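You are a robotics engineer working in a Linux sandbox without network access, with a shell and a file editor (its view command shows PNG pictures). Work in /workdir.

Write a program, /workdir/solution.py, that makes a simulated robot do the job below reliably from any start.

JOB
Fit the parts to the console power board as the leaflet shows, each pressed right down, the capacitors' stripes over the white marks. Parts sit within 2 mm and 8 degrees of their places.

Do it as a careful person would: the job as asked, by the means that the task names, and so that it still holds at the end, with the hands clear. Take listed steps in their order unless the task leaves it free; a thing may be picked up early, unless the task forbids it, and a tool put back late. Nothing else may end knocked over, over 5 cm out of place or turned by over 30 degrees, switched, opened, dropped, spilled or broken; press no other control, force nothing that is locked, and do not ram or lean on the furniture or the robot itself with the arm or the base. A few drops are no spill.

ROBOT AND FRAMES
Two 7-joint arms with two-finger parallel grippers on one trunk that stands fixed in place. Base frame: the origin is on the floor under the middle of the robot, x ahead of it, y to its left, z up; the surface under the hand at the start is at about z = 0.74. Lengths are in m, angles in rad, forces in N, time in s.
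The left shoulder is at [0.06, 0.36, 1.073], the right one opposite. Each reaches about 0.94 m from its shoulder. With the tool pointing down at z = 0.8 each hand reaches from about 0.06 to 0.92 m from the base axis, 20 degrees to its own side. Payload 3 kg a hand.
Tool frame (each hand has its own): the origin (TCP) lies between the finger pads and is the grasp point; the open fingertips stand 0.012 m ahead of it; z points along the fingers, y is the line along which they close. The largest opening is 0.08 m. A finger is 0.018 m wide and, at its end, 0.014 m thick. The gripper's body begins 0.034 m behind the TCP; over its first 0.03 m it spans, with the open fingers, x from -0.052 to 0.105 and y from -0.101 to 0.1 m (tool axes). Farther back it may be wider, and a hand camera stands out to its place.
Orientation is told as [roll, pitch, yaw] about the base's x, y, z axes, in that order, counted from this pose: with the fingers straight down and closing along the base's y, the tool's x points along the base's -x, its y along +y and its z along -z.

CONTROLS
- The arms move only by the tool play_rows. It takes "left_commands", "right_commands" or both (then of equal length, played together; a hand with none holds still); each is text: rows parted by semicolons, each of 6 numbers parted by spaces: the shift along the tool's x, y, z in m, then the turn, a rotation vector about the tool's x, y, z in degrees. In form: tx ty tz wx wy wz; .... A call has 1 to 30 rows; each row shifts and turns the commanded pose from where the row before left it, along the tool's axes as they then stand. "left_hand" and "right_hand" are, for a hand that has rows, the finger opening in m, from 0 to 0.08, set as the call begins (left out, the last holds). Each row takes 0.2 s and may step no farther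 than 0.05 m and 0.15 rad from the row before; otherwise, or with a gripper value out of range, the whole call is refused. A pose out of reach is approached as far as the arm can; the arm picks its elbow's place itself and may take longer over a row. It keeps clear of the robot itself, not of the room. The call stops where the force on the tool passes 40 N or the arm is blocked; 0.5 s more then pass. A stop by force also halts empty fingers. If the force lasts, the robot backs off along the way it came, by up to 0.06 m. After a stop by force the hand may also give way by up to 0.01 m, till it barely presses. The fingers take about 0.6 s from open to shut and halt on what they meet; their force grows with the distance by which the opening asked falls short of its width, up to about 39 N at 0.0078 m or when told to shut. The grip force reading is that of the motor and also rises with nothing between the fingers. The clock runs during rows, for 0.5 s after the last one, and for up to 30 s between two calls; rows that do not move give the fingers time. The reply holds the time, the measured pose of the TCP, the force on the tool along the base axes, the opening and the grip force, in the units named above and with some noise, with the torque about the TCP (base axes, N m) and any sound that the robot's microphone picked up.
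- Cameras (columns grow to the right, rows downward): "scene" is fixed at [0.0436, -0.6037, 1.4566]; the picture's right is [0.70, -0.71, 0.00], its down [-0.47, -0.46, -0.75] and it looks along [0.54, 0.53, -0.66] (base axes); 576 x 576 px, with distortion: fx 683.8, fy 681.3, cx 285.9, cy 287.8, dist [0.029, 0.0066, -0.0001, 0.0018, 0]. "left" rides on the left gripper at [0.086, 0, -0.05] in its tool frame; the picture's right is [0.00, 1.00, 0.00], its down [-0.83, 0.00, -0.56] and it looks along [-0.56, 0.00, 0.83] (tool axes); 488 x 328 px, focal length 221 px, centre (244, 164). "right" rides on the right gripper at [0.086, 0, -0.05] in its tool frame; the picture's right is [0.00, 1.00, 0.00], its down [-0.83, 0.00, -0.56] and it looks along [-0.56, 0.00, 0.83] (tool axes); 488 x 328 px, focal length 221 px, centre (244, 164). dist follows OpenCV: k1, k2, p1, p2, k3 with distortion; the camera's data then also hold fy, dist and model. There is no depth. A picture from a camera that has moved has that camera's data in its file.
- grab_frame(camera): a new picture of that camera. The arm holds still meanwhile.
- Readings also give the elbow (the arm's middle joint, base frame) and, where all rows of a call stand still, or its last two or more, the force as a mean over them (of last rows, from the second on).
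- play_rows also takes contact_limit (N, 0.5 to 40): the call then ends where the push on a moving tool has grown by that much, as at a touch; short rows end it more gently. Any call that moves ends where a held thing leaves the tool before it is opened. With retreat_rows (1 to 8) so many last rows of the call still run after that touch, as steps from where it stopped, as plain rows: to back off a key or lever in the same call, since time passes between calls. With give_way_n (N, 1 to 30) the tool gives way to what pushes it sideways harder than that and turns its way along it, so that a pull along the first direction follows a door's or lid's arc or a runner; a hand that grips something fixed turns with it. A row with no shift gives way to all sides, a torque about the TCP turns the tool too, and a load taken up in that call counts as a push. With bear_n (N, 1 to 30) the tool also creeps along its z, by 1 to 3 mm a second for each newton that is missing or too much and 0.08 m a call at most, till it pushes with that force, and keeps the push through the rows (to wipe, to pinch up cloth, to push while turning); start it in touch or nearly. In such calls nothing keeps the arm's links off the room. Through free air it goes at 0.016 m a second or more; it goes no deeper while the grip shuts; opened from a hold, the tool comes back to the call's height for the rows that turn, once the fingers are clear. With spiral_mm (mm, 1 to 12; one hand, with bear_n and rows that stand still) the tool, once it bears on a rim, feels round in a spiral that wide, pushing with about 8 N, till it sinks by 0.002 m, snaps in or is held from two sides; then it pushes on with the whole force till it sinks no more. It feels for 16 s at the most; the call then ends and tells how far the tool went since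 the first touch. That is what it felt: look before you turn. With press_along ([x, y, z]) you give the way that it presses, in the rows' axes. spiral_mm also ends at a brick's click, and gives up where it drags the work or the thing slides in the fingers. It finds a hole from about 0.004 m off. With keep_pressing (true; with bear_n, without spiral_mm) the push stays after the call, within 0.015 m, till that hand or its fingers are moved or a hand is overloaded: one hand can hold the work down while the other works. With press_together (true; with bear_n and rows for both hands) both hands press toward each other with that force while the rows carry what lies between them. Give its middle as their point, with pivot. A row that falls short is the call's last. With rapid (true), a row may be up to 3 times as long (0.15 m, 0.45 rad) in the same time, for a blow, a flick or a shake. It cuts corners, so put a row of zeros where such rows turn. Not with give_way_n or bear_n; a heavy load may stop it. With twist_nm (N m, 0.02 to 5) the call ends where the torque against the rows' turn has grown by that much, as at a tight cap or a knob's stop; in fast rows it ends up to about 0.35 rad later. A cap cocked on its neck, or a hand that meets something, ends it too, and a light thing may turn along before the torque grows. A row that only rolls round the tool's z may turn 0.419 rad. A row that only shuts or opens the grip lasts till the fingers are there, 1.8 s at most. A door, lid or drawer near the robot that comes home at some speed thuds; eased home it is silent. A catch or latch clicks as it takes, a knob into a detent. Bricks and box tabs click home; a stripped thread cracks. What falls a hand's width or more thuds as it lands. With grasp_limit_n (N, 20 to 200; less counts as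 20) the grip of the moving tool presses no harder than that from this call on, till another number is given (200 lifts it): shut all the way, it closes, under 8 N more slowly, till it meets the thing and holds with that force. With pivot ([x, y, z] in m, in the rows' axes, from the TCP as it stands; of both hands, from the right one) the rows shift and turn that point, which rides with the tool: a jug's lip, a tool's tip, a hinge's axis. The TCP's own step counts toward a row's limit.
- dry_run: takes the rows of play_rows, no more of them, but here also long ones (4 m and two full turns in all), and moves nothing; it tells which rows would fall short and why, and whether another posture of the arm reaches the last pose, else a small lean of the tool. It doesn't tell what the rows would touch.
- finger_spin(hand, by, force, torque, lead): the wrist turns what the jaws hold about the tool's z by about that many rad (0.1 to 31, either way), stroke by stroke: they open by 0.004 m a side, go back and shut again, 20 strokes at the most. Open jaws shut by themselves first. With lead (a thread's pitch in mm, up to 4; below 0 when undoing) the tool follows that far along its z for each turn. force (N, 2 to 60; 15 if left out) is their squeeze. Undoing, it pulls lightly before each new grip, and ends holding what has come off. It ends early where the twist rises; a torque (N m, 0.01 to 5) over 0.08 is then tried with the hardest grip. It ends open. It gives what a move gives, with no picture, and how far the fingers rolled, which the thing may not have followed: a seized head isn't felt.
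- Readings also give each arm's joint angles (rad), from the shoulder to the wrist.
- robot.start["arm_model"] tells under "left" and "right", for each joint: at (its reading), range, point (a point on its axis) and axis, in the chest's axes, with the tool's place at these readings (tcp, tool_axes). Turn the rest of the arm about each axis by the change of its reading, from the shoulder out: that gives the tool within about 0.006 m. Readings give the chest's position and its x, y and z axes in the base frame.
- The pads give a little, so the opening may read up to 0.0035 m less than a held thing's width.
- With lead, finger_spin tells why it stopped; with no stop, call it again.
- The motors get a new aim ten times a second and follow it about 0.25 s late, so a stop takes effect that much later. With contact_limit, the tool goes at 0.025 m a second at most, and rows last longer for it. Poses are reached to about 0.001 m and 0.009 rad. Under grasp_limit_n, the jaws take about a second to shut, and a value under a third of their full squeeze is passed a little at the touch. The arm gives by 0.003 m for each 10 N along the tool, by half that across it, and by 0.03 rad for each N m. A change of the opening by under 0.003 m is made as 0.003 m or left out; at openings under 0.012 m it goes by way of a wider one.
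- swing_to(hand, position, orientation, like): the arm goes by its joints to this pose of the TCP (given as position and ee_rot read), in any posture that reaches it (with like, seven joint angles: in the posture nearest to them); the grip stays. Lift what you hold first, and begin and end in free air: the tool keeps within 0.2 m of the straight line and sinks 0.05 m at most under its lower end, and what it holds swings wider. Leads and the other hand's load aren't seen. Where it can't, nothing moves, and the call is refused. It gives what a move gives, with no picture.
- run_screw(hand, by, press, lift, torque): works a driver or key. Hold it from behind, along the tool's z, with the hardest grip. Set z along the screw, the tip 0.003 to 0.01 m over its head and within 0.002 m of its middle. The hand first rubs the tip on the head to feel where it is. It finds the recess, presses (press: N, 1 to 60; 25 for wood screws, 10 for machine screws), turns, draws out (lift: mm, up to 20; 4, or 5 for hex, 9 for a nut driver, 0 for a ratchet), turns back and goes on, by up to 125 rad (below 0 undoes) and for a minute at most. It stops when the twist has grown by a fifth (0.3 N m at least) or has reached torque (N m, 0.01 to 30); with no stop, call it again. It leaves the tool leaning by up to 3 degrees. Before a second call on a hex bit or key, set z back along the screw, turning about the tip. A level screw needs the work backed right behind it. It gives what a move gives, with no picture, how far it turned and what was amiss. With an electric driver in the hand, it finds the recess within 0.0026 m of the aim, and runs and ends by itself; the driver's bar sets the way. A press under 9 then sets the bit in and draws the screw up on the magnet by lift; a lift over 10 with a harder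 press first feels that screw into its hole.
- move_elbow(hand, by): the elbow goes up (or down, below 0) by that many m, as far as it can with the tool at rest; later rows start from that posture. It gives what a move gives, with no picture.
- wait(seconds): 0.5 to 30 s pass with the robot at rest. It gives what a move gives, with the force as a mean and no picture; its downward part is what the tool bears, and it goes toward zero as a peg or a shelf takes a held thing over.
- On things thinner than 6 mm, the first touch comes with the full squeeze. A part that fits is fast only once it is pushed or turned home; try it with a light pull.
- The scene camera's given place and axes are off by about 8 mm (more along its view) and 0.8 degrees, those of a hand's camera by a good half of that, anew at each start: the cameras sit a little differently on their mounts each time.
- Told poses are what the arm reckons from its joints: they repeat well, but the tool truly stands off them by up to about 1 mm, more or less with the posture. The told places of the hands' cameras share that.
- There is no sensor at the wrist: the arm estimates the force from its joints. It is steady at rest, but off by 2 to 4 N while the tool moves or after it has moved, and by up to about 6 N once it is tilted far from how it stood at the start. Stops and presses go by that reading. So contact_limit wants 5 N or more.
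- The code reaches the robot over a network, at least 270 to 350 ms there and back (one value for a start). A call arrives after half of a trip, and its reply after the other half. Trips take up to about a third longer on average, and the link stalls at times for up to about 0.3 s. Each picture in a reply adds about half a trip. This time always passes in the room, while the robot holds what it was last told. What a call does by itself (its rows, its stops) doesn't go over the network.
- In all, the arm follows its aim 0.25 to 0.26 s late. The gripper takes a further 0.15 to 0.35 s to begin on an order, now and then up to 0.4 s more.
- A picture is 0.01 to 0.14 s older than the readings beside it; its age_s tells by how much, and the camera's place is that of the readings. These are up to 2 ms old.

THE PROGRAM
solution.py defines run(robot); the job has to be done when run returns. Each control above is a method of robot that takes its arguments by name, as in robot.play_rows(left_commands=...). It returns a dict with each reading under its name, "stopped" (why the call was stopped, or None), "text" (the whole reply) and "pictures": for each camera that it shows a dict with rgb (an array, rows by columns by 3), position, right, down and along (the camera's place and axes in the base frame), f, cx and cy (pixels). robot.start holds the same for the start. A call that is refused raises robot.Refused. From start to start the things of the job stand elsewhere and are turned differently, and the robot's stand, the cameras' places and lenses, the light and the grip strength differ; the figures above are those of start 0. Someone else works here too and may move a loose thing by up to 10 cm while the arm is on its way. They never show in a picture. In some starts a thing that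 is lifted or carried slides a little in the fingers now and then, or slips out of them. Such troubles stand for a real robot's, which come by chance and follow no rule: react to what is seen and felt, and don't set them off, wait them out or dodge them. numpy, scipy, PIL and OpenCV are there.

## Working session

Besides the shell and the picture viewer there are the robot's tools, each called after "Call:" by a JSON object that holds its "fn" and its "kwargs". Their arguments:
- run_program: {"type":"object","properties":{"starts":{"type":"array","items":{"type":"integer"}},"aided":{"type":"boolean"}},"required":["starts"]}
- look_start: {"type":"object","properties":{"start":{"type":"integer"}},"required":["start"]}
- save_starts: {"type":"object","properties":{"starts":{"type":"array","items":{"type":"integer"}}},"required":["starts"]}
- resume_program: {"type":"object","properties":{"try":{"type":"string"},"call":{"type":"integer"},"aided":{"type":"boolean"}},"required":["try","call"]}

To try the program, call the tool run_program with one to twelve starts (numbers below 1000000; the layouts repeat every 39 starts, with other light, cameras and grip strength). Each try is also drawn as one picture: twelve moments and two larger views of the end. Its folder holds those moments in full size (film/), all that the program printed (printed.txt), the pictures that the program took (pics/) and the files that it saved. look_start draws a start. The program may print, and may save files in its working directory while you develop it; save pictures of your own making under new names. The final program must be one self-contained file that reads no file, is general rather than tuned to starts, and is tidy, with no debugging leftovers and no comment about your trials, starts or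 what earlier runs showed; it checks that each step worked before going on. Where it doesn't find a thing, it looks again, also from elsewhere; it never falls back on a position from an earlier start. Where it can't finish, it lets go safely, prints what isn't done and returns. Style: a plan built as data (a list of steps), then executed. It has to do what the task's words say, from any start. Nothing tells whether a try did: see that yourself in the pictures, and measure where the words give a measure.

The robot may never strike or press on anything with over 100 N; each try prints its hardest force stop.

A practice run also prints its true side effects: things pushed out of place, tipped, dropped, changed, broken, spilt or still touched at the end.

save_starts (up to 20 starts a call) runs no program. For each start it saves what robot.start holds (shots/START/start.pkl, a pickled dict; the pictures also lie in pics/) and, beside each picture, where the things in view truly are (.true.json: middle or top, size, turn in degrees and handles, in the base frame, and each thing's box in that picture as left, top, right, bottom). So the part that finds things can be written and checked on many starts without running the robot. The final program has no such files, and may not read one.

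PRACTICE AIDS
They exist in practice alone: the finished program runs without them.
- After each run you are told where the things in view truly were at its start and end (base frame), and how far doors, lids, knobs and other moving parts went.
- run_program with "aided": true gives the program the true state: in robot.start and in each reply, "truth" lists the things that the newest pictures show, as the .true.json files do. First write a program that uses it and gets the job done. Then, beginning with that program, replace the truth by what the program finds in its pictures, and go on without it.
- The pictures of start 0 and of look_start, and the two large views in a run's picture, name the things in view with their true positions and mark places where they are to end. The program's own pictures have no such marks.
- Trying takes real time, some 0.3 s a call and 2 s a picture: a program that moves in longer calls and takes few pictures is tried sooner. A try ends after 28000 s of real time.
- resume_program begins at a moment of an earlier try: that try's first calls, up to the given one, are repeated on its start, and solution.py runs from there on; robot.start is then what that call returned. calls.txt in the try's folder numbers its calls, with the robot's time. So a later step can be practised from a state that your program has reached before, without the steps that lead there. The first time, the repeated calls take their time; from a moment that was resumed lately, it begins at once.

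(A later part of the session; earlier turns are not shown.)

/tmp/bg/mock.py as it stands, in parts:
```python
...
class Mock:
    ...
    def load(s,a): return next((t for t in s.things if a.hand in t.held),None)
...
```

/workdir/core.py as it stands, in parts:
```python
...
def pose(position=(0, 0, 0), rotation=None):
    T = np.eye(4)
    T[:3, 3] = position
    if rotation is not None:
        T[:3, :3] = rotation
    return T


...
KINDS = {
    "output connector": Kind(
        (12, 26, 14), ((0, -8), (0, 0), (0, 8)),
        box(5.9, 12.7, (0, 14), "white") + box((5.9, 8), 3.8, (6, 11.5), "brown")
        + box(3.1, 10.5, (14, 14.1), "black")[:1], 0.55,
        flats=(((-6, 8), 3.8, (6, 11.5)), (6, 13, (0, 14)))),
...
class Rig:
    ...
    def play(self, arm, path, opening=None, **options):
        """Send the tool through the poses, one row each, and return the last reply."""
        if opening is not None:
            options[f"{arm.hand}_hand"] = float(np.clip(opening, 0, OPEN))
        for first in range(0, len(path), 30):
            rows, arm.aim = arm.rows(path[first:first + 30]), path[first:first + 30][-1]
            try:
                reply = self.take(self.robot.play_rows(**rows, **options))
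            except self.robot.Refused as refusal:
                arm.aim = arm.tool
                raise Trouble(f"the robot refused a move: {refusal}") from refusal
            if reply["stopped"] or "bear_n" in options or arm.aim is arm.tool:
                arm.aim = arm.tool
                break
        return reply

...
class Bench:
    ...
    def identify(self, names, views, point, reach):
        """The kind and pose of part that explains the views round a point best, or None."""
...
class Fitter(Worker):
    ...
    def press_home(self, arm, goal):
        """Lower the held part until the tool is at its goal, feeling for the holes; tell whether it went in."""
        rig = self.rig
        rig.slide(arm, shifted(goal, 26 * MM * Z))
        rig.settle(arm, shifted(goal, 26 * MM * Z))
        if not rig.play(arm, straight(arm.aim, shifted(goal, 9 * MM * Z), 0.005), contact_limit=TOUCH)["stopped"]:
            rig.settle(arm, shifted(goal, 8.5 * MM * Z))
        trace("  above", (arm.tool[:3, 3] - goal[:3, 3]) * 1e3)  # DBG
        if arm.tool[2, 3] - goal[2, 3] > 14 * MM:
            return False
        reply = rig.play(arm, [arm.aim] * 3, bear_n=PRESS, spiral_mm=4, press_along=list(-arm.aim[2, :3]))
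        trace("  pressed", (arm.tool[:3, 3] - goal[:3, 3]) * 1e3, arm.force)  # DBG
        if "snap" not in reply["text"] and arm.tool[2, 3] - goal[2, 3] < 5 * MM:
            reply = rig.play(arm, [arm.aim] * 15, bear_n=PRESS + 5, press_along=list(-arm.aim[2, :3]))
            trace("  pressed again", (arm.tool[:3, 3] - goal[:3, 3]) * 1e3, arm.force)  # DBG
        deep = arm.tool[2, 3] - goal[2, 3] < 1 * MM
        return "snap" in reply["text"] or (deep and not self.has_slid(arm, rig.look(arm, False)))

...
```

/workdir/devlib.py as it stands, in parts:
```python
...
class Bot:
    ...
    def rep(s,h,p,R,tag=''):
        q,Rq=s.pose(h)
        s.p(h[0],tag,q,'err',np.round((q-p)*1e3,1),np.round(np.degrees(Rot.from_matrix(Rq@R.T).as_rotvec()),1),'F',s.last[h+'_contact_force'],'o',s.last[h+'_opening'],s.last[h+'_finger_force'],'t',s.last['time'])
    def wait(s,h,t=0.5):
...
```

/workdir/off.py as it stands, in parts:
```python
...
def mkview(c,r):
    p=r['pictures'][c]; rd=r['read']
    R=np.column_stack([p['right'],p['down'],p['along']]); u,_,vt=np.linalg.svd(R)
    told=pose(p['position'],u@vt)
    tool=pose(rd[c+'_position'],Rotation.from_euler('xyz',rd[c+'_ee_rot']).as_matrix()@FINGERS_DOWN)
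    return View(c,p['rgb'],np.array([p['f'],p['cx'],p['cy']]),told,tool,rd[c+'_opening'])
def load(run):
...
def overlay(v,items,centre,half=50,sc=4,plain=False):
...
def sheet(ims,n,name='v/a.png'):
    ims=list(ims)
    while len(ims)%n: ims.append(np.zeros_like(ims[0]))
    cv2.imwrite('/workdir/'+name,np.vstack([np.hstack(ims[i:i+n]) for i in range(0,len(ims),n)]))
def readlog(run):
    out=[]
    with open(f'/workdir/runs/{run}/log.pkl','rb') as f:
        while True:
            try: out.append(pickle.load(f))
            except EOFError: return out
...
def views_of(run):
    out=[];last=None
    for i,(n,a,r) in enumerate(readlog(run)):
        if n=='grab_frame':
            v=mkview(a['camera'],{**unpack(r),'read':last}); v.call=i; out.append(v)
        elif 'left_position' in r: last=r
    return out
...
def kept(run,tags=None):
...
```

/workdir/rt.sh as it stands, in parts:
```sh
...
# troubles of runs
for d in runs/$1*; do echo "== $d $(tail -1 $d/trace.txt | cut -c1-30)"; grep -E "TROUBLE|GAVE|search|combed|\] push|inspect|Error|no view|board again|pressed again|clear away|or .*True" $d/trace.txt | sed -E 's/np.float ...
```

```bash
cd /workdir && export OMP_NUM_THREADS=1 OPENBLAS_NUM_THREADS=1; cat > c2.py <<'E'
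import sys,re,glob,os
from off import *
for d in sorted(glob.glob('runs/'+sys.argv[1]+'*')):
    run=os.path.basename(d)
    L=readlog(run); last=None
    for i,(n,a,r) in enumerate(L):
        if n=='play_rows' and 'bear_n' in a and 'text' in r:
            h='left' if 'left_commands' in a else 'right'
            t=r['text']
            lines=[l for l in t.split('\n') if not re.match(r'^(time|left_|right_|chest)',l)]
            s=' | '.join(lines)
            odd = 'snap' not in t or 'spiral_mm' not in a
            if odd or len(sys.argv)>2:
                dz=(np.array(r[h+'_position'])-np.array(last[h+'_position']))*1e3
                s=s.replace('stopped in row 3 ','').replace('; the commanded pose is now the measured one','').replace('tool went since the first touch','went')
                print(run,i,'SP' if 'spiral_mm' in a else 'PR',dz.round(1),'op %.1f ff %.0f dt %.1f'%(r[h+'_opening']*1e3,r[h+'_finger_force'],r['time']-last['time']),s[:260])
        if 'left_position' in r: last=r
E
python c2.py 019
```

```text
019_start22 500 SP [-0.1  0.  -3.4] op 14.8 ff 38 dt 17.4 right joints allow a turn about the tool's z of: [2.618, -4.189] | the right went: [0.0, 0.0002, -0.0018]
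019_start24 475 SP [ 0.8 -2.2 -2.6] op 14.8 ff 40 dt 7.7 right joints allow a turn about the tool's z of: [1.396, -5.585] | the right went: [0.0007, -0.0025, -0.0009] | (right hand): it sank and bears again, or is held from two sides
019_start37 421 SP [-3.7 -4.6 -6.9] op 15.0 ff 28 dt 17.7 right joints allow a turn about the tool's z of: [1.047, -6.109] | the right went: [-0.0035, -0.0046, -0.0025]
019_start37 422 PR [ 0.1  0.9 -1.3] op 14.7 ff 28 dt 3.8 right joints allow a turn about the tool's z of: [1.047, -6.109]
019_start37 734 SP [-0.3 -2.  -8.2] op 21.1 ff 28 dt 8.8 right joints allow a turn about the tool's z of: [3.84, -3.316] | the right went: [-0.0012, -0.0025, -0.0043] | (right hand): it sank and bears again, or is held from two sides
019_start37 735 PR [  0.8   3.  -13.3] op 21.1 ff 28 dt 3.9 right joints allow a turn about the tool's z of: [3.84, -3.316] | heard: snap
019_start7 473 SP [-0.4  4.5 -5.9] op 15.2 ff 23 dt 8.2 right joints allow a turn about the tool's z of: [3.84, -2.793] | the right went: [-0.0012, 0.0038, -0.0045] | (right hand): it sank and bears again, or is held from two sides
019_start7 474 PR [ -0.7   4.2 -14.6] op 15.4 ff 23 dt 3.8 right joints allow a turn about the tool's z of: [3.84, -2.793]
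```

```bash
cd /workdir && grep -n -E "spot|combed|search|review|TROUBLE|FITTED" runs/019_start18/trace.txt | sed -e 's/np.float64//g; s/array//g; s/ cpu[0-9]*//; s/  */ /g' | awk -F'[' '{split($2,a," "); if (a[1]+0<70 || (a[1]+0>560 && a[1]+0<800)) print}' | cut -c1-150 | head -120
```

```text
3:[69 79s] spot [ 366.86 -260.02 755.92] 2 ('transformer', ([ 370.92, -257.13, 768.8 ]), 582, (0.5), False)
4:[69 79s] spot [ 600.87 -296. 755.92] 2 ('film capacitor', ([ 601.09, -296.06, 752.67]), 434, (0.7), False)
5:[69 79s] spot [374.82 167.98 755.92] 4 ('copper choke', ([374.4 , 168.37, 758.02]), 323, (0.38), False)
6:[69 79s] spot [374.83 91.98 755.92] 4 ('output connector', ([372.65, 90.99, 754.23]), 317, (0.58), False)
7:[69 79s] spot [580.81 214. 755.92] 4 ('small capacitor', ([580.03, 218.23, 755.61]), 142, (0.26), False)
8:[69 79s] spot [604.82 174. 755.92] 4 ('mains connector', ([601.46, 176.01, 756.46]), 330, (0.49), False)
9:[69 79s] spot [414.82 169.98 755.92] 4 ('small capacitor', ([414.71, 169.95, 769.43]), 183, (0.38), True)
10:[69 79s] spot [ 446.86 -226.01 755.92] 4 ('large capacitor', ([ 448.74, -228.15, 758.8 ]), 281, (0.29), False)
11:[69 79s] spot [414.81 229.98 755.92] 3 ('disc varistor', ([414.69, 230.28, 766.93]), 71, (0.36), True)
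12:[69 79s] spot [ 608.85 -164. 755.92] 4 ('small capacitor', ([ 609.37, -162.04, 755.58]), 133, (0.26), False)
13:[69 79s] spot [446.8 359.99 755.92] 4 ('transistor heat sink', ([450.92, 356.01, 748.75]), 186, (0.14), False)
14:[69 79s] spot [530.81 232. 755.92] 4 ('large capacitor', ([531.07, 219.67, 758.72]), 254, (0.28), False)
15:[69 79s] spot [ 414.85 -162.02 755.92] 4 ('bridge rectifier', ([ 415.19, -150.07, 766.41]), 43, (0.15), True)
16:[69 79s] spot [ 372.88 -398.02 755.92] 2 ('transistor heat sink', ([ 382.07, -388.44, 746.61]), 13, (0.01), False)
422:[577 1057s] FITTED C6
423:[586 1076s] spot [303.52 46.44 755.92] 2 None
424:[586 1076s] spot [313.53 -19.56 755.92] 2 ('large capacitor', ([303.84, -18.93, 748.84]), -75, (-0.09), False)
425:[586 1076s] spot [315.52 20.44 755.92] 2 ('large capacitor', ([302.46, 32.8 , 753.73]), -88, (-0.11), False)
426:[586 1076s] TROUBLE the part is not where it was
427:[586 1076s] search round transistor heat sink [315.53 -43.56 747.92]
428:[599 1105s] spot [ 475.55 -179.54 755.92] 1 ('transistor heat sink', ([ 485.52, -175.62, 770.34]), -109, (-0.15), False)
429:[599 1105s] spot [ 475.55 -197.54 755.92] 2 ('large capacitor', ([ 459.94, -184.38, 767.66]), -49, (-0.09), False)
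430:[599 1105s] search table transistor heat sink
431:[645 1178s] spot [ 446.16 -228.01 755.92] 4 ('large capacitor', ([ 447.46, -228.58, 758.63]), 256, (0.27), False)
432:[645 1178s] spot [444.1 363.99 755.92] 4 ('transistor heat sink', ([450.97, 356.91, 747.9 ]), 132, (0.1), False)
433:[645 1178s] spot [526.11 232. 755.92] 4 ('large capacitor', ([529.9 , 219.22, 758.28]), 245, (0.26), False)
434:[645 1178s] spot [ 332.18 -420.03 755.92] 1 ('transistor heat sink', ([ 321.38, -429.4 , 747.13]), 7, (0.01), False)
435:[645 1178s] spot [ 338.18 -446.02 755.92] 1 ('transistor heat sink', ([ 335.57, -443.83, 746.86]), 16, (0.01), False)
436:[645 1178s] spot [550.12 130. 755.92] 4 ('large capacitor', ([559.88, 130.01, 784.3 ]), -103, (-0.14), False)
437:[645 1178s] spot [626.13 24.01 755.92] 4 None
438:[645 1178s] spot [734.1 372.02 755.92] 1 ('transistor heat sink', ([736.17, 359.88, 746.99]), 8, (0.01), False)
439:[645 1178s] spot [734.09 398.02 755.92] 1 ('transistor heat sink', ([736.53, 382.86, 746.89]), 6, (0.0), False)
440:[645 1178s] spot [ 384.18 -430.02 755.92] 1 ('transistor heat sink', ([ 370.29, -428.59, 746.84]), 0, (0.0), False)
441:[645 1178s] spot [ 414.18 -426.02 755.92] 1 ('transistor heat sink', ([ 399.31, -421.93, 746.89]), 1, (0.0), False)
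442:[645 1178s] spot [ 382.18 -402.02 755.92] 1 ('transistor heat sink', ([ 382.42, -409.37, 746.96]), 5, (0.0), False)
443:[645 1178s] spot [ 734.17 -317.98 755.92] 1 ('transistor heat sink', ([ 724.95, -331.45, 748.86]), 5, (0.03), False)
444:[645 1178s] spot [646.09 452.01 755.92] 2 ('transistor heat sink', ([646.87, 460.66, 755.18]), -17, (-0.02), False)
445:[645 1178s] spot [ 734.18 -391.98 755.92] 1 ('transistor heat sink', ([ 748.56, -383.46, 746.87]), -5, (-0.0), False)
446:[645 1178s] spot [ 608.17 -304. 755.92] 4 ('transistor heat sink', ([ 615.24, -298.35, 767.7 ]), -30, (-0.05), False)
447:[645 1178s] spot [ 734.17 -335.98 755.92] 1 ('transistor heat sink', ([ 745.26, -325.76, 762.42]), 78, (0.13), False)
448:[645 1178s] spot [ 734.17 -353.98 755.92] 1 ('transistor heat sink', ([ 747.78, -340.31, 756.33]), 88, (0.09), False)
449:[645 1178s] spot [608.1 358. 755.92] 2 ('transistor heat sink', ([599.61, 350.01, 761.16]), 14, (0.02), False)
450:[645 1178s] search table transistor heat sink
451:[689 1258s] spot [ 446.16 -229.31 755.92] 4 ('large capacitor', ([ 447.83, -227.36, 758.81]), 275, (0.29), False)
452:[689 1258s] spot [450.1 360.69 755.92] 3 ('transistor heat sink', ([451.06, 356.7 , 749.87]), 179, (0.13), False)
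453:[689 1258s] spot [530.11 228.7 755.92] 4 ('large capacitor', ([530.42, 219.36, 758.47]), 237, (0.28), False)
454:[689 1258s] spot [ 734.18 -389.28 755.92] 1 ('transistor heat sink', ([ 740.07, -375.85, 746.79]), 5, (0.0), False)
455:[689 1258s] spot [ 734.17 -347.28 755.92] 2 ('transistor heat sink', ([ 743.73, -346.76, 756.01]), 0, (-0.0), False)
456:[689 1258s] spot [ 608.17 -303.3 755.92] 2 ('transistor heat sink', ([ 620.3 , -290.57, 763.85]), -9, (-0.02), False)
457:[689 1258s] spot [734.1 376.72 755.92] 1 ('transistor heat sink', ([751.25, 360.39, 748.06]), 230, (0.18), False)
458:[689 1258s] search table transistor heat sink
459:[733 1345s] spot [ 446.16 -228.01 755.92] 4 ('large capacitor', ([ 447.69, -228.08, 759.01]), 283, (0.29), False)
460:[733 1345s] spot [528.11 230. 755.92] 4 ('large capacitor', ([529.92, 219.49, 758.6 ]), 277, (0.29), False)
461:[733 1345s] spot [446.1 361.99 755.92] 4 ('transistor heat sink', ([450.76, 356.5 , 749.97]), 202, (0.15), False)
462:[733 1345s] spot [626.13 32.01 755.92] 4 ('large capacitor', ([627.2 , 29.29, 764.55]), -53, (-0.07), False)
463:[733 1345s] spot [ 608.17 -304. 755.92] 3 ('transistor heat sink', ([ 620.18, -291.7 , 763.93]), -9, (-0.02), False)
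464:[733 1345s] combed [514.9 474.45 762.39] 188 0.37
465:[739 1384s] spot [452.91 384.44 755.92] 2 ('transistor heat sink', ([450.39, 356.75, 751.05]), 458, (0.38), False)
466:[739 1384s] spot [570.91 384.46 755.92] 2 None
467:[739 1384s] TROUBLE the part is not where it was
468:[745 1395s] spot [452.39 358.75 755.92] 2 ('transistor heat sink', ([450.38, 356.05, 751.2 ]), 163, (0.14), False)
469:[745 1395s] spot [360.4 332.74 755.92] 1 ('transistor heat sink', ([349.49, 331.97, 770.38]), -17, (-0.18), False)
470:[745 1395s] spot [532.4 266.76 755.92] 1 ('transistor heat sink', ([521.85, 249.32, 772.64]), -18, (-0.02), False)
471:[745 1395s] spot [360.39 392.74 755.92] 1 ('large capacitor', ([362.77, 406.91, 755.99]), -45, (-0.05), False)
472:[745 1395s] spot [380.39 374.74 755.92] 2 None
473:[745 1395s] spot [504.4 342.76 755.92] 2 ('large capacitor', ([482.78, 353.34, 750.44]), -16, (-0.02), False)
474:[745 1395s] spot [532.4 342.76 755.92] 2 None
475:[745 1395s] spot [408.39 414.75 755.92] 2 ('transistor heat sink', ([394. , 425.88, 753.72]), -3, (-0.0), False)
476:[745 1395s] TROUBLE the part is not where it was
477:[745 1395s] search round transistor heat sink [450.39 356.75 747.92]
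478:[754 1412s] spot [452.39 358.75 755.92] 3 ('transistor heat sink', ([450.81, 356.83, 749.38]), 105, (0.1), False)
479:[754 1412s] spot [406.41 196.75 755.92] 1 ('large capacitor', ([404.67, 191.68, 768.14]), -37, (-0.06), False)
480:[754 1412s] spot [318.39 364.74 755.92] 2 None
481:[754 1412s] spot [310.39 412.74 755.92] 1 ('transistor heat sink', ([297.53, 418.06, 757.87]), -282, (-0.53), False)
482:[754 1412s] spot [312.4 294.74 755.92] 1 None
483:[754 1412s] spot [312.4 274.74 755.92] 1 None
484:[754 1412s] spot [370.39 366.74 755.92] 3 ('transistor heat sink', ([358.61, 353.26, 762.09]), 19, (0.03), False)
485:[754 1412s] search table transistor heat sink
486:[796 1478s] spot [ 446.16 -224.71 755.92] 3 ('large capacitor', ([ 447.93, -228.12, 758.67]), 279, (0.3), False)
487:[796 1478s] spot [446.1 355.29 755.92] 4 ('transistor heat sink', ([449.77, 355.93, 746.62]), 104, (0.08), False)
488:[796 1478s] spot [526.11 231.3 755.92] 4 ('large capacitor', ([530.52, 219.22, 758.43]), 232, (0.25), False)
489:[796 1478s] spot [546.12 129.3 755.92] 4 ('large capacitor', ([540.27, 129.48, 785.39]), -94, (-0.12), False)
490:[796 1478s] spot [ 340.18 -446.72 755.92] 1 ('transistor heat sink', ([ 335.11, -437.15, 746.94]), 18, (0.01), False)
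491:[796 1478s] spot [ 328.18 -416.73 755.92] 1 ('transistor heat sink', ([ 321.94, -425.36, 747.01]), 7, (0.01), False)
492:[796 1478s] spot [734.1 373.32 755.92] 1 ('transistor heat sink', ([733.81, 385.27, 746.91]), 5, (0.0), False)
493:[796 1478s] spot [734.09 401.32 755.92] 1 ('transistor heat sink', ([745.41, 414.14, 762.43]), -28, (-0.04), False)
494:[796 1478s] spot [ 390.18 -430.72 755.92] 1 ('transistor heat sink', ([ 377.07, -421.79, 746.89]), 2, (0.0), False)
495:[796 1478s] spot [ 390.18 -404.72 755.92] 1 ('transistor heat sink', ([ 377.12, -413.1 , 746.9 ]), 5, (0.0), False)
496:[796 1478s] spot [620.09 465.31 755.92] 2 ('transistor heat sink', ([606.26, 476.67, 754.21]), 126, (0.13), False)
497:[796 1478s] spot [ 608.17 -302.7 755.92] 4 ('transistor heat sink', ([ 607.44, -320. , 768.73]), -1, (-0.0), False)
498:[796 1478s] spot [ 436.18 -446.71 755.92] 1 ('transistor heat sink', ([ 436.34, -446.11, 746.93]), 1, (0.0), False)
499:[796 1478s] spot [ 734.17 -292.68 755.92] 1 ('transistor heat sink', ([ 729.18, -298.79, 762.52]), 1, (0.0), False)
500:[796 1478s] spot [550.12 155.3 755.92] 4 None
501:[796 1478s] spot [ 734.17 -314.68 755.92] 1 ('transistor heat sink', ([ 744.16, -301.71, 762.4 ]), 13, (0.02), False)
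502:[796 1478s] combed [333.37 474.93 761.38] 314 0.33
612: return self.fetch(planner, parts) if parts else self.search_table(planner.name)
614: File "solution.py", line 2245, in search_table
```

```bash
cd /workdir && cat src/50_search.py; cat t44.py; cat t46.py
```

```text
# ------------------------------------------------------------------ searching for loose parts

CELL = 1.5 * MM
LAYER = 3 * MM
DIRECTIONS = 6
NAMES = list(MATERIALS)


def resting_turns(kind):
    """The orientations, up to a turn about the vertical, in which a part can rest."""
    on_side = [frame(X, Z), frame(X, -Z), frame(X, Y), frame(X, -Y)]
    if kind.either_way:
        on_side = on_side[::2]
    if min(kind.size) < 0.5 * max(kind.size) and not kind.round:
        on_side = [R for R in on_side if abs(R[2, np.argmin(kind.size)]) > 0.5]
    return on_side + [np.eye(3), turn(X, 180)]


class Template:
    """A resting part seen from above: points with their materials, and points on its edges."""

    def __init__(self, kind, rotation):
        corners = kind.shape.corners @ rotation.T
        low, high = corners.min(0), corners.max(0)
        self.rest = pose(-np.r_[(low + high)[:2] / 2, low[2]], rotation)
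        self.yaws = np.arange(0, 180 if kind.either_way and abs(rotation[2, 2]) > 0.5 else 360, 12)
        fine, half = 3, 20
        above = pose((0, 0, 2.0), np.diag([1.0, -1, -1]))
        lens = np.array([2.0 / CELL, half, half])
        labels, nearness = draw(kind.shape, inverse(above) @ self.rest, lens, (0, 0, 2 * half, 2 * half), fine)
        channel = np.array([-1] + [NAMES.index(name) for name in kind.shape.materials])[labels]
        height = np.clip(2.0 - 1 / np.maximum(nearness, 1e-6), 0, high[2] - low[2]).astype(np.float32)
        if kind.round and abs(rotation[2, 2]) < 0.5:
            height = np.minimum(height, 0.75 * height.max())
        rows, columns = np.indices(labels.shape)
        plane = np.dstack([(columns + 0.5) / fine - 0.5 - half, half + 0.5 - (rows + 0.5) / fine]) * CELL

        pins = channel == NAMES.index("pin")
        inside = (channel >= 0) & (((rows % 6 == 1) & (columns % 6 == 1)) | (pins & (rows % 3 == 1) & (columns % 3 == 1)))
        self.areas = np.column_stack([plane[inside], height[inside]])
        self.channels = channel[inside]
        self.area_weights = np.where(pins[inside], 4.5, 9.0).astype(np.float32)

        relief = blurred(np.dstack([channel == c for c in np.unique(channel)] + [height / (5 * MM)]).astype(np.float32), 1)
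        gx, gy = cv2.Sobel(relief, -1, 1, 0), -cv2.Sobel(relief, -1, 0, 1)
        strength = np.sum(gx ** 2 + gy ** 2, -1)
        free = strength > 6
        chosen = []
        for row, column in sorted(zip(*np.nonzero(free)), key=lambda at: -strength[at]):
            if free[row, column]:
                chosen.append((row, column))
                free[max(row - 3, 0):row + 4, max(column - 3, 0):column + 4] = False
        chosen = tuple(np.transpose(chosen[::2]))
        self.edges = np.column_stack([plane[chosen], cv2.dilate(height, np.ones((5, 5), np.uint8))[chosen]])
        self.normals = 0.5 * np.degrees(np.arctan2(2 * np.sum(gx * gy, -1), np.sum(gx ** 2 - gy ** 2, -1)))[chosen]
        self.total = self.area_weights.sum() + EDGE_WEIGHT * len(self.edges)


EDGE_WEIGHT = 14.0
SHADES = 40


@cache
def templates(name):
    return [Template(KINDS[name], rotation) for rotation in resting_turns(KINDS[name])]


@cache
def material_table():
    """For every colour: how much better each material explains it than the mat or the table does."""
    levels = (np.arange(SHADES, dtype=np.float32) + 0.5) ** 1.5 * (2.2 / SHADES ** 1.5)
    seen = np.stack(np.meshgrid(levels, levels, levels, indexing="ij"), -1).reshape(-1, 3)
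    costs = np.column_stack([mismatch(seen * 1.6, nearest_shade(seen, name, 0.02) * 1.6) for name in NAMES])
    ground = costs[:, :2].min(1, keepdims=True)
    return np.column_stack([ground - costs, ground]).astype(np.float32)


def material_scores(image, on_pad):
    """The table's rows for each pixel; black counts as ground where a pad is expected."""
    bins = np.minimum(SHADES * (np.maximum(image, 0) / 2.2) ** (1 / 1.5), SHADES - 1).astype(np.int32)
    scores = material_table()[(bins[..., 0] * SHADES + bins[..., 1]) * SHADES + bins[..., 2]]
    return scores - (on_pad * np.maximum(scores[..., NAMES.index("black")], 0))[..., None]


def edge_scores(image):
    """How clearly an edge of each direction runs through each pixel."""
    image = np.log(image + 0.15)
    gx, gy = cv2.Sobel(image, -1, 1, 0, scale=0.25), cv2.Sobel(image, -1, 0, 1, scale=0.25)
    xx, xy, yy = (np.sum(a * b, -1, keepdims=True) for a, b in ((gx, gx), (gx, gy), (gy, gy)))
    twice = np.radians(np.arange(DIRECTIONS, dtype=np.float32) * 360 / DIRECTIONS)
    return np.maximum((xx - yy) * np.cos(twice) + 2 * xy * np.sin(twice), -0.3 * (xx + yy)) / (xx + yy + 0.06) - 0.2


def evidence(views, centre, half, floor, layers):
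    """Material and edge scores on level planes round a point, averaged over the views that see it."""
    count = 2 * half + 1
    total = np.zeros((layers, count, count, len(NAMES) + 1 + DIRECTIONS), np.float32)
    weight = np.zeros((layers, count, count, 1), np.float32)
    across = np.arange(-half, half + 1) * CELL
    grid = np.stack(np.meshgrid(floor + np.arange(layers) * LAYER, centre[1] + across, centre[0] + across, indexing="ij")[::-1], -1)
    for view in views:
        on_pad = view.ground == GROUNDS.index("pad")
        image = np.dstack([blurred(view.colours, 0.7), view.hidden + 1, on_pad]).astype(np.float32)
        flat = np.vstack([view.flat(image, pose((0, 0, floor + layer * LAYER)), centre, (half * CELL,) * 2, CELL)
                          for layer in range(layers)])
        depths = ((grid - view.camera[:3, 3]) @ view.camera[:3, 2]).reshape(flat.shape[:2])
        seen = (flat[..., 3] > 0.99) & ((flat[..., 3] - 1) * depths < 1)
        seen = cv2.erode(seen.astype(np.uint8), np.ones((3, 3), np.uint8))
        scores = np.dstack([material_scores(flat[..., :3], flat[..., 4]), edge_scores(flat[..., :3])])
        total += (scores * seen[..., None]).reshape(total.shape)
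        weight += seen.reshape(weight.shape)
    return total / np.maximum(weight, 1)


def propose(names, views, centre, reach, levels):
    """Rough resting poses for kinds of parts near a point, best first: (score, name, pose).

    `levels` are the heights of what a part may rest on there."""
    radius = int(np.ceil(reach / CELL))
    half = radius + 18
    floor = min(levels)
    layers = int((max(levels) - floor + 45 * MM) / LAYER) + 1
    volume = evidence(views, centre, half, floor, layers)
    strides = np.array(volume.strides[:3])[::-1] // volume.itemsize
    steps = np.array([(i, j) for i in range(-radius, radius + 1) for j in range(-radius, radius + 1)])
    bases = (steps + half) @ strides[:2]
    values = volume.ravel()
    found = []
    for name, level in itertools.product(names, levels):
        for template in templates(name):
            points = np.vstack([template.areas, template.edges])
            weights = np.r_[template.area_weights, np.full(len(template.edges), EDGE_WEIGHT, np.float32)]
            spins = np.array([turn(Z, yaw) for yaw in template.yaws])
            cells = np.round((points @ spins.transpose(0, 2, 1) + (0, 0, level - floor)) / (CELL, CELL, LAYER))
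            bins = np.round((template.normals + template.yaws[:, None]) * DIRECTIONS / 180) % DIRECTIONS
            channels = np.hstack([np.tile(template.channels, (len(spins), 1)), len(NAMES) + 1 + bins])
            offsets = (cells @ strides + channels).astype(np.int32)
            sparse = np.flatnonzero(np.all((steps + radius) % 2 == 0, axis=1))
            scores = values[bases[sparse, None, None] + offsets] @ weights
            for _ in range(2):
                step, spin = np.unravel_index(np.argmax(scores), scores.shape)
                scores[:, (spin + np.arange(-3, 4)) % len(spins)] = -np.inf
                near = np.flatnonzero(np.abs(steps - steps[sparse[step]]).max(1) <= 1)
                close = (spin + np.arange(-1, 2)) % len(spins)
                exact = values[bases[near, None, None] + offsets[close]] @ weights
                step, spin = np.unravel_index(np.argmax(exact), exact.shape)
                T = pose((*(centre + steps[near[step]] * CELL), level), spins[close[spin]]) @ template.rest
                found.append((exact.max() / template.total ** 0.4, name, T))
    return sorted(found, key=lambda item: -item[0])

# t44.py RUN CALL: redo a review, show result and truth
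from off import *
ims=[]
for run,call in zip(sys.argv[1::2],sys.argv[2::2]):
    tag,c,V,th=[k for k in kept(run,['review']) if k[1]==int(call)][0]
    B=th['bench']; part=min(B.loose,key=lambda p:np.linalg.norm(p.middle-th['before'].middle))
    print('before',part.name,part.middle*1e3,part.pose[2,:3])
    p=B.review(V,part) or part
    for t in V[0].truth or []:
        if np.linalg.norm(np.subtract(t['centre'],p.middle))<0.03: print({k:t[k] for k in ('name','centre','yaw','tilt')})
    for v in V:
        ims+= [overlay(v,[],p.middle,50,3,True), overlay(v,[(KINDS[p.name].shape,p.pose)],p.middle,50,3)]
sheet(ims,4)
# replay get_bearings; compare discovered parts with truth
from off import *
import glob,os
def job(run):
    spots=[]
    core.trace=lambda *a: spots.append(a) if a[0]=='  spot' else 0
    R=Replay(run,False); F=Fitter(R); t0=time.process_time(); F.get_bearings()
    D={}
    for n,a,r in R.log[:R.i+1]:
        for t in r.get('truth',[]):
            if t['name'] in KINDS and not any(k[0]==t['name'] and np.linalg.norm(np.subtract(k[1],t['centre']))<.012 for k in D): D[t['name'],tuple(t['centre'])]=t
    miss=[k for k in D if not any(p.name==k[0] and np.linalg.norm(p.middle-k[1])<.012 for p in F.bench.loose)]
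    false=[(p.name,np.round(p.middle,3),round(p.share,2)) for p in F.bench.loose if not any(p.name==k[0] and np.linalg.norm(p.middle-k[1])<.012 for k in D)]
    return f'{run} spots {len(spots)} cpu {time.process_time()-t0:.0f} miss {miss} false {false}'
if __name__=='__main__':
    from multiprocessing import Pool
    runs=sorted(os.path.basename(d) for pre in sys.argv[1].split(',') for d in glob.glob(f'runs/{pre}*'))
    print('\n'.join(Pool(2).map(job,runs,1)))
```

```bash
cd /workdir && export OMP_NUM_THREADS=1 OPENBLAS_NUM_THREADS=1; cat > t47.py <<'E'
from off import *
ims=[]
for call in (739,745):
    tag,c,V,th=[k for k in kept('019_start18',['review']) if k[1]==call][0]
    B=th['bench']; B.loose=[p for p in B.loose if p.name!='transistor heat sink']
    pt=np.array([0.45,0.356,0.756])
    p=B.identify(['transistor heat sink'],V,pt,0.012)
    print(p.middle*1e3,p.pose[:3,:3],p.gain,p.share,KINDS[p.name].distinct)
    for t in V[0].truth or []:
        if np.linalg.norm(np.subtract(t['centre'],p.middle))<0.03: print(t)
    for v in V:
        ims+= [overlay(v,[],p.middle,50,3,True), overlay(v,[(KINDS[p.name].shape,p.pose)],p.middle,50,3)]
sheet(ims,4)
E
python t47.py; cat src/40_fit.py
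```

```text
[445.26 353.86 748.02] [[-1.   -0.01  0.05]
 [ 0.05  0.24  0.97]
 [-0.02  0.97 -0.24]] 228.1455738642627 0.210667549402305 0.4
{'name': 'transistor heat sink', 'centre': [0.45, 0.354, 0.753], 'size': [0.036, 0.016, 0.039], 'yaw': 176.0, 'tilt': 105, 'foot_top_z': [0.74, 0.766]}
[450.45 355.74 751.24] [[ 1.    0.   -0.07]
 [-0.07  0.26 -0.96]
 [ 0.02  0.97  0.26]] 151.78439619054748 0.1321391107258737 0.4
{'name': 'transistor heat sink', 'centre': [0.45, 0.354, 0.753], 'size': [0.036, 0.016, 0.039], 'yaw': 176.0, 'tilt': 105, 'foot_top_z': [0.74, 0.766]}

# ----------------------------------------------------------------- fitting shapes to pictures


NEAREST = 0.01
GROUNDS = ("beyond", "other", "table", "mat", "pad", "board")


def cut_off(corners):
    """What is left of a face, given in a camera's frame, in front of the lens."""
    kept = []
    for a, b in zip(corners, np.roll(corners, -1, 0)):
        if a[2] >= NEAREST:
            kept.append(a)
        if (a[2] < NEAREST) != (b[2] < NEAREST):
            kept.append(a + (b - a) * (NEAREST - a[2]) / (b[2] - a[2]))
    return np.reshape(kept, (-1, 3))


def draw(shape, local, lens, window, fine=1):
    """Labels and inverse depths of a shape, posed in a camera's frame, in a window of pixels."""
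    left, top, width, height = window
    f = lens[0] * fine
    centre = (lens[1:] - (left, top) + 0.5) * fine - 0.5

    def fixed_point(points):
        return np.round(16 * (f * points[:, :2] / np.maximum(points[:, 2:], NEAREST) + centre)).astype(np.int32)

    corners = apply(local, shape.corners)
    fixed, all_in_front = fixed_point(corners), corners[:, 2].min() >= NEAREST
    normals = shape.normals @ local[:3, :3].T
    levels = np.sum(normals * apply(local, shape.anchors), axis=1)
    labels = np.zeros((height * fine, width * fine), np.uint8)
    nearness = np.zeros(labels.shape, np.float32)
    columns = ((np.arange(width * fine) - centre[0]) / f).astype(np.float32)
    rows = ((np.arange(height * fine) - centre[1]) / f).astype(np.float32)
    for index in np.flatnonzero(levels < -2e-4):
        span = slice(*shape.spans[index])
        outline = fixed[span] if all_in_front else fixed_point(cut_off(corners[span]))
        if len(outline) < 3:
            continue
        x0, y0 = np.maximum(outline.min(0) >> 4, 0)
        x1, y1 = np.minimum((outline.max(0) >> 4) + 2, labels.shape[::-1])
        if x1 <= x0 or y1 <= y0:
            continue
        mask = np.zeros((y1 - y0, x1 - x0), np.uint8)
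        cv2.fillConvexPoly(mask, outline - (x0 << 4, y0 << 4), 1, shift=4)
        a, b, c = (normals[index] / levels[index]).astype(np.float32)
        near = (a * columns[x0:x1] + c) + (b * rows[y0:y1])[:, None]
        front = (near > nearness[y0:y1, x0:x1]) & mask.view(bool)
        np.copyto(nearness[y0:y1, x0:x1], near, where=front)
        np.copyto(labels[y0:y1, x0:x1], np.uint8(shape.labels[index]), where=front)
    return labels, nearness


def blurred(image, sigma):
    return cv2.GaussianBlur(image, (0, 0), sigma, borderType=cv2.BORDER_REPLICATE)


def filled_in(image, known, sigma):
    """The image smoothed over its known pixels and carried on into the others."""
    weight = known.astype(np.float32)
    stack = np.dstack([image * weight[..., None], weight])
    total = blurred(stack, sigma)
    for share in (1e-2, 1e-4, 1e-6):
        stack = cv2.resize(stack, None, fx=0.4, fy=0.4, interpolation=cv2.INTER_AREA)
        total += share * cv2.resize(blurred(stack, sigma), weight.shape[::-1], interpolation=cv2.INTER_LINEAR)
        if min(stack.shape[:2]) < 3:
            break
    return total[..., :-1] / (total[..., -1:] + 1e-12)


def contrast(change, colour):
    """A change of colour in units of what shading and grain can cause: brightness and two hues."""
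    level = colour.mean(-1) + 0.02
    step = change.mean(-1)
    hue = change - (step / level)[..., None] * colour
    hue_spread = 0.06 + 0.06 * level
    return np.stack([step / (0.05 + 0.13 * level), (hue[..., 0] - hue[..., 1]) / hue_spread,
                     (hue[..., 2] - 0.5 * (hue[..., 0] + hue[..., 1])) / (1.4 * hue_spread)], -1)


def mismatch(seen, expected):
    """From 0 for like colours to 1 for unlike ones."""
    square = np.sum(contrast(seen - expected, expected) ** 2, -1)
    return square / (square + 4)


def nearest_shade(seen, material, play=0.0, dim=1.0):
    """The colour nearest to the one seen that the material can have; `dim` allows for deeper shadow."""
    colour, darkest, brightest = MATERIALS[material]
    colour = np.array(colour, np.float32)
    shade = np.clip(seen.mean(-1, keepdims=True) / colour.mean(), dim * darkest, brightest)
    limit = play * shade * colour.mean()
    return shade * colour + np.clip(seen - shade * colour, -limit, limit)


def mat_colour(views):
    """The colour in which a camera shows the mat, which then serves as its grey card."""
    pixels = np.vstack([blurred(view.rgb.astype(np.float32), 2)[::4, ::4].reshape(-1, 3) for view in views]) + 1
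    ratios = pixels / pixels[:, 1:2]
    usual = np.array(MATERIALS["mat"][0])
    for reach in (0.12, 0.06, 0.04):
        green = np.all(np.abs(ratios - usual) < reach, axis=1) & (pixels[:, 1] > 30)
        usual = np.median(ratios[green], 0)
    return usual * np.median(pixels[green, 1])


def balanced(rgb, card, even_out):
    """The picture in the colours of MATERIALS; `even_out` also lifts the shadows that lie on the mat."""
    mat = np.array(MATERIALS["mat"][0], np.float32)
    image = rgb * (mat / card).astype(np.float32)
    if even_out:
        small = cv2.resize(image, None, fx=0.25, fy=0.25, interpolation=cv2.INTER_AREA)
        green = np.all(np.abs(small / (small[..., 1:2] + 1e-3) - mat) < 0.045, axis=-1) & (small[..., 1] > 0.35)
        green = cv2.erode(green.astype(np.uint8), np.ones((3, 3), np.uint8)).astype(np.float32)
        sums = blurred(np.dstack([green * small[..., 1], green]), 4)
        sums += 0.03 * blurred(sums, 16) + 1e-4
        image /= cv2.resize(sums[..., 0] / sums[..., 1], image.shape[1::-1])[..., None]
    return image


def finger_nearness(view, tool, opening):
    """Inverse depth of a hand's fingers over the whole picture, drawn a little too large."""
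    window = (0, 0, *view.rgb.shape[1::-1])
    nearness = draw(finger_shape(opening), inverse(view.camera) @ tool, view.lens, window)[1]
    return cv2.dilate(nearness, np.ones((3, 3), np.uint8))


def background(view, window, known, wanted):
    """What a window of a picture would show at the wanted pixels, judged by the known ones on the same ground."""
    colours = filled_in(view.colours[window], known, 2.0)
    if view.ground is not None:
        for ground in ("beyond", "table", "mat"):
            on = view.ground[window] == GROUNDS.index(ground)
            if np.any(on & wanted) and 20 < np.sum(on & known) < np.sum(known):
                colours[on] = filled_in(view.colours[window], on & known, 2.0)[on]
    return colours[wanted]


def compare(shape, T, view, soften=0.0, steps=True, whole=None):
    """How well a posed shape explains a picture; as a piece of a `whole`, its faces may have any colour but its pins.

    Returns two areas in mm2 (what it explains better than the surroundings would, and what it covers),
    and the normal equations for a step of the pose in the base frame."""
    fine = 2 if soften else 3
    sigma = np.hypot(0.75, soften)
    rim = int(1.5 + 1.5 * sigma)
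    local = inverse(view.camera) @ T
    pixels, depths = view.project(apply(T, (whole or shape).corners))
    x0, y0 = np.maximum(pixels.min(0) - rim - 5, 0).astype(int)
    x1, y1 = np.minimum(pixels.max(0) + rim + 6, view.rgb.shape[1::-1]).astype(int)
    if depths.min() < 0.03 or x1 - x0 < 20 or y1 - y0 < 20:
        return np.zeros(2), np.zeros((6, 6)), np.zeros(6)
    size = (x1 - x0, y1 - y0)
    labels, nearness = draw(shape, local, view.lens, (x0, y0, *size), fine)
    if whole not in (None, shape):
        nearness = draw(whole, local, view.lens, (x0, y0, *size), fine)[1]
    sharp = view.colours[y0:y1, x0:x1]
    seen = blurred(sharp, soften) if soften else sharp
    coarse = labels[fine // 2::fine, fine // 2::fine]
    nearness = nearness[fine // 2::fine, fine // 2::fine]
    around = np.ones((2 * rim + 1,) * 2, np.uint8)
    reach = cv2.dilate(nearness, around)
    nearness = np.where(nearness > 0, cv2.dilate(nearness, around[:3, :3]), reach)
    usable = (reach > 0) & ~(view.hidden[y0:y1, x0:x1] > nearness)

    inner = cv2.erode(coarse, around[:3, :3]) == cv2.dilate(coarse, around[:3, :3])
    weight = ((0.03 + inner) * usable).ravel()
    count = len(shape.materials) + 1
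    total = np.bincount(coarse.ravel(), weight, count) + 1e-6
    means = np.column_stack([np.bincount(coarse.ravel(), weight * sharp[..., c].ravel(), count) for c in range(3)])
    table = np.zeros((count, 4), np.float32)
    for label, material in enumerate(shape.materials, 1):
        play = 2.0 if whole and material != "pin" else 0.07
        table[label] = (*nearest_shade(means[label] / total[label], material, play, view.dim), 1)
    layer = blurred(cv2.resize(table[labels], size, interpolation=cv2.INTER_AREA), sigma)
    behind = background(view, np.s_[y0:y1, x0:x1], reach == 0, usable)
    seen, cover = seen[usable], layer[usable][:, 3]
    expected = layer[usable][:, :3] + (1 - cover[:, None]) * behind
    depth = 1 / nearness[usable]
    cell = (depth / view.lens[0] / MM) ** 2
    without, within = mismatch(seen, behind), mismatch(seen, expected)
    if view.ground is not None:
        for ground, material in (("pad", "black"), ("other", "grey")):
            on = view.ground[y0:y1, x0:x1][usable] == GROUNDS.index(ground)
            seen_odd, expected_odd = (mismatch(c[on], nearest_shade(c[on], material, 0.04)) for c in (seen, expected))
            without[on] = np.minimum(without[on], seen_odd)
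            within[on] = np.minimum(within[on], np.maximum(seen_odd, expected_odd))
    areas = np.array([np.sum(cell * (without - within)), np.sum(cell * cover)])
    if not steps:
        return areas, None, None

    rows, columns = np.nonzero(usable)
    rays = np.column_stack([(columns + x0 - view.lens[1]) / view.lens[0],
                            (rows + y0 - view.lens[2]) / view.lens[0], np.ones(len(rows))])
    slopes = []
    for dx, dy in ((1, 0), (0, 1)):
        slope = cv2.Sobel(layer, cv2.CV_32F, dx, dy, ksize=1, scale=0.5)[usable]
        slopes.append(contrast(slope[:, :3] - slope[:, 3:] * behind, expected))
    error = contrast(seen - expected, expected)
    trust = 1 / (1 + np.sum(error ** 2, -1) / 4)
    along = np.stack([slopes[0], slopes[1], -slopes[0] * rays[:, :1] - slopes[1] * rays[:, 1:2]], -1)
    along = -(along * (view.lens[0] / depth)[:, None, None]) @ view.camera[:3, :3].T
    lever = apply(view.camera, rays * depth[:, None]) - apply(T, shape.corners.mean(0))
    jacobian = np.concatenate([along, np.cross(lever[:, None], along)], -1)
    jacobian = (jacobian * np.sqrt(trust)[:, None, None]).reshape(-1, 6)
    error = (error * np.sqrt(trust)[:, None]).ravel()
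    return areas, jacobian.T @ jacobian, jacobian.T @ error


def fit_shape(shape, T, views, spread=(5, 5, 3, 15, 15, 30), axes=np.eye(3), stages=(2, 2, 2, 1, 1, 1, 0, 0, 0, 0)):
    """The pose near T at which a shape fits the pictures best, and the areas of `compare` for each picture.

    `spread` is the doubt about T along and about the given axes, in mm and degrees."""
    centre = shape.corners.mean(0)
    basis = np.kron(np.eye(2), axes)
    scale = np.r_[np.array(spread[:3]) * MM, np.radians(spread[3:])]
    prior = basis @ np.diag(60 / scale ** 2) @ basis.T
    start = T
    for soften in stages:
        results = [compare(shape, T, view, soften) for view in views]
        off = np.r_[apply(T, centre) - apply(start, centre), to_vector(T @ inverse(start))[3:]]
        step = 1.4 * np.linalg.solve(sum(r[1] for r in results) + 1.4 * prior, sum(r[2] for r in results) - prior @ off)
        step /= max(1.0, np.linalg.norm(step[:3]) / (2 * MM), np.linalg.norm(step[3:]) / 0.2)
        T = pose(apply(T, centre)) @ from_vector(step) @ pose(-apply(T, centre)) @ T
    return T, np.array([compare(shape, T, view, steps=False)[0] for view in views])
```

View /workdir/v/a.png

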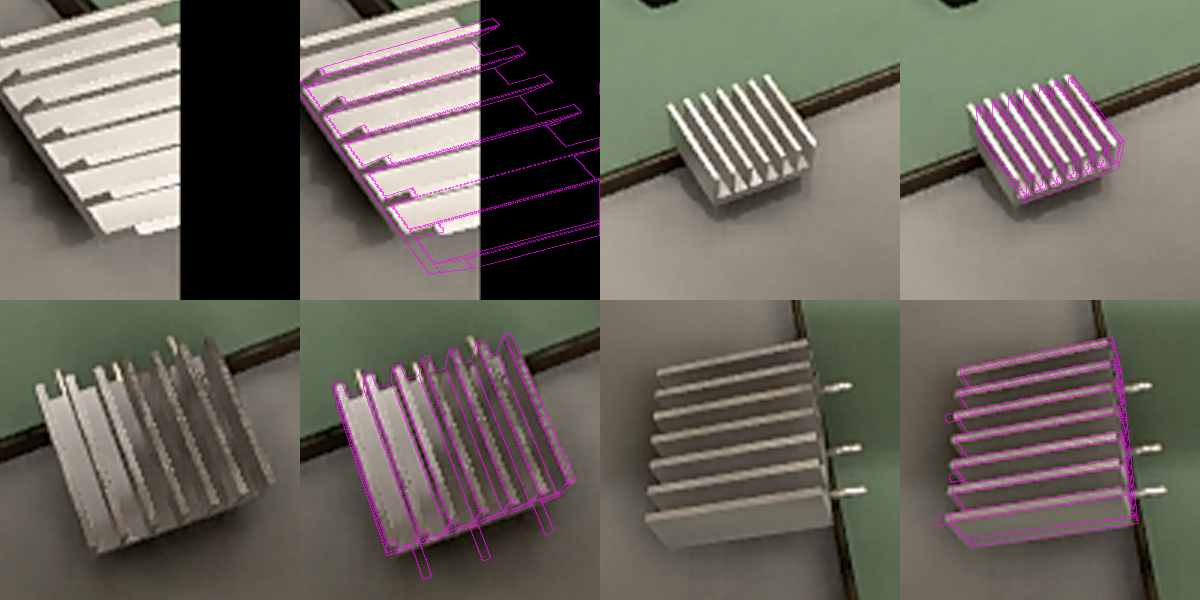

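```bash
cd /workdir && export OMP_NUM_THREADS=1 OPENBLAS_NUM_THREADS=1; cat truth.py | head -30; cat > t48.py <<'E'
import json,glob,numpy as np
for s in range(39):
    D={}
    for f in glob.glob(f'shots/{s}/pics/*.true.json')+glob.glob(f'shots/{s}/*.true.json'):
        J=json.load(open(f))
        for t in (J if isinstance(J,list) else J.get('things',J)):
            if isinstance(t,dict) and 'centre' in t: D[t['name'],tuple(t['centre'])]=t
    tray=[t for k,t in D.items() if 'mat' in k[0] or 'tray' in k[0]]
    c=np.array(tray[0]['centre']) if tray else None
    off=[]
    for k,t in D.items():
        if any(w in k[0] for w in('capac','conn','choke','transf','heat','varis','rectif')):
            d=np.array(t['centre'])-c
            if abs(d[1])>0.32 or abs(d[0])>0.14: off.append((k[0][:12],np.round(d[:2]*1e3).astype(int).tolist(),t.get('tilt')))
    print(s,off)
E
python t48.py; sed -n 1,60p src/20_models.py
```

```text
import json
def truth(s):
    T={}
    for c in ('scene','left','right'):
        d=json.load(open(f'/workdir/shots/{s}/pics/000_{c}.true.json'))
        for t in d['things']: T[(t['name'],tuple(t['centre']))]=t
    return list(T.values())
0 [('mains connec', [-168, 227], 180), ('large capaci', [-39, 415], 90), ('small capaci', [200, 247], 90)]
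1 [('mains connec', [-169, 162], 180)]
2 [('copper choke', [25, 351], 90), ('small capaci', [-171, 194], 90)]
3 [('film capacit', [147, -252], 90)]
4 []
5 [('mains connec', [-149, 231], 90)]
6 [('copper choke', [-142, 265], 90), ('transistor h', [89, 327], 90), ('small capaci', [-167, 104], 90)]
7 [('film capacit', [163, -231], 86), ('copper choke', [-141, 242], 90), ('transistor h', [-156, -120], 106)]
8 [('mains connec', [19, 358], 90)]
9 [('mains connec', [111, 352], 90), ('output conne', [-143, 94], 90)]
10 []
11 [('copper choke', [-42, 323], 90)]
12 [('film capacit', [149, -240], 90), ('copper choke', [89, 370], 90)]
13 [('mains connec', [-144, 259], 90)]
14 [('mains connec', [67, 355], 90), ('small capaci', [-162, 199], 65)]
15 []
16 [('transformer', [-141, -212], 0)]
17 [('mains connec', [106, 351], 90), ('transistor h', [-157, 37], 92)]
18 [('transistor h', [-25, 343], 106)]
19 [('mains connec', [57, 339], 87)]
20 [('transistor h', [65, 326], 90)]
21 []
22 [('mains connec', [-47, 327], 90), ('transistor h', [-150, -88], 90), ('output conne', [-142, -215], 90)]
23 [('mains connec', [-148, 250], 90), ('large capaci', [59, 328], 89)]
24 [('mains connec', [61, 349], 90), ('copper choke', [147, 345], 67), ('small capaci', [173, 259], 90)]
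25 [('output conne', [-149, -195], 90)]
26 []
27 [('large capaci', [30, 327], 89), ('small capaci', [118, 324], 90), ('output conne', [-166, -94], 180)]
28 [('small capaci', [171, 247], 90)]

# -------------------------------------------------------------------------- shapes of things

# Colour of each material beside the mat, and how much darker or brighter it may show.
MATERIALS = {
    "mat": ((0.78, 1.00, 0.75), 0.55, 1.2),
    "table": ((1.10, 1.10, 1.08), 0.6, 1.2),
    "black": ((0.50, 0.48, 0.49), 0.3, 1.4),
    "white": ((1.65, 1.60, 1.45), 0.5, 1.15),
    "metal": ((1.35, 1.33, 1.28), 0.5, 1.5),
    "pin": ((1.40, 1.35, 1.18), 0.55, 1.5),
    "mirror": ((1.10, 1.20, 1.05), 0.5, 1.6),
    "yellow": ((1.50, 1.22, 0.25), 0.5, 1.25),
    "gold": ((1.25, 1.10, 0.50), 0.5, 1.25),
    "red": ((1.35, 0.38, 0.35), 0.5, 1.25),
    "copper": ((1.05, 0.45, 0.15), 0.45, 1.3),
    "brown": ((1.15, 0.80, 0.50), 0.5, 1.2),
    "blue": ((0.35, 0.70, 1.25), 0.45, 1.25),
    "green": ((0.36, 0.80, 0.42), 0.45, 1.25),
    "stripe": ((1.30, 1.30, 1.20), 0.5, 1.25),
    "white print": ((0.90, 0.88, 0.85), 0.5, 1.3),
    "gold print": ((0.75, 0.92, 0.45), 0.5, 1.25),
    "grey": ((1.00, 0.99, 0.94), 0.1, 2.2),
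    "finger": ((1.30, 1.30, 1.30), 0.35, 1.5),
}
PIN_LENGTH = 7.0


def prism(axis, outline, low, high, material, top=None, smooth=False):
    """Faces of a convex prism; the outline runs anticlockwise in the two axes after `axis`.

    A face is (corners, material, group); the faces of a group are taken to shade alike."""
    outline = np.asarray(outline, float)
    lower, upper = (np.roll(np.column_stack([np.full(len(outline), h), outline]), axis, 1) for h in (low, high))
    faces = [(upper, top or material, None), (lower[::-1], material, None)]
    for i in range(len(outline)):
        corners = np.array([lower[i - 1], lower[i], upper[i], upper[i - 1]])
        faces.append((corners, material, "round" if smooth else None))
    return faces


def box(x, y, z, material, top=None):
    """Faces of a box; a side given as one number reaches that far both ways."""
    (x0, x1), (y0, y1), (z0, z1) = ((-s, s) if np.isscalar(s) else s for s in (x, y, z))
    return prism(2, [(x0, y0), (x1, y0), (x1, y1), (x0, y1)], z0, z1, material, top)


def ring(radius, count, centre=(0, 0)):
    arc = 2 * np.pi * (np.arange(count) + 0.5) / count
    return np.add(centre, radius * np.column_stack([np.cos(arc), np.sin(arc)]))


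def rounded(half_a, half_b, radius, centre=(0, 0)):
    corners = ring(radius * 1.03, 12)
    return corners + np.sign(corners) * (half_a - radius, half_b - radius) + centre


def sleeve_print(radius, middle, spread, low, high, material):
    """A patch on the side of an upright can, `spread` degrees to both sides of `middle`."""
    arc = np.radians(np.linspace(middle - spread, middle + spread, 7))Traceback (most recent call last):
  File "/workdir/t48.py", line 13, in <module>
    d=np.array(t['centre'])-c
      ~~~~~~~~~~~~~~~~~~~~~^~
TypeError: unsupported operand type(s) for -: 'float' and 'NoneType'
```

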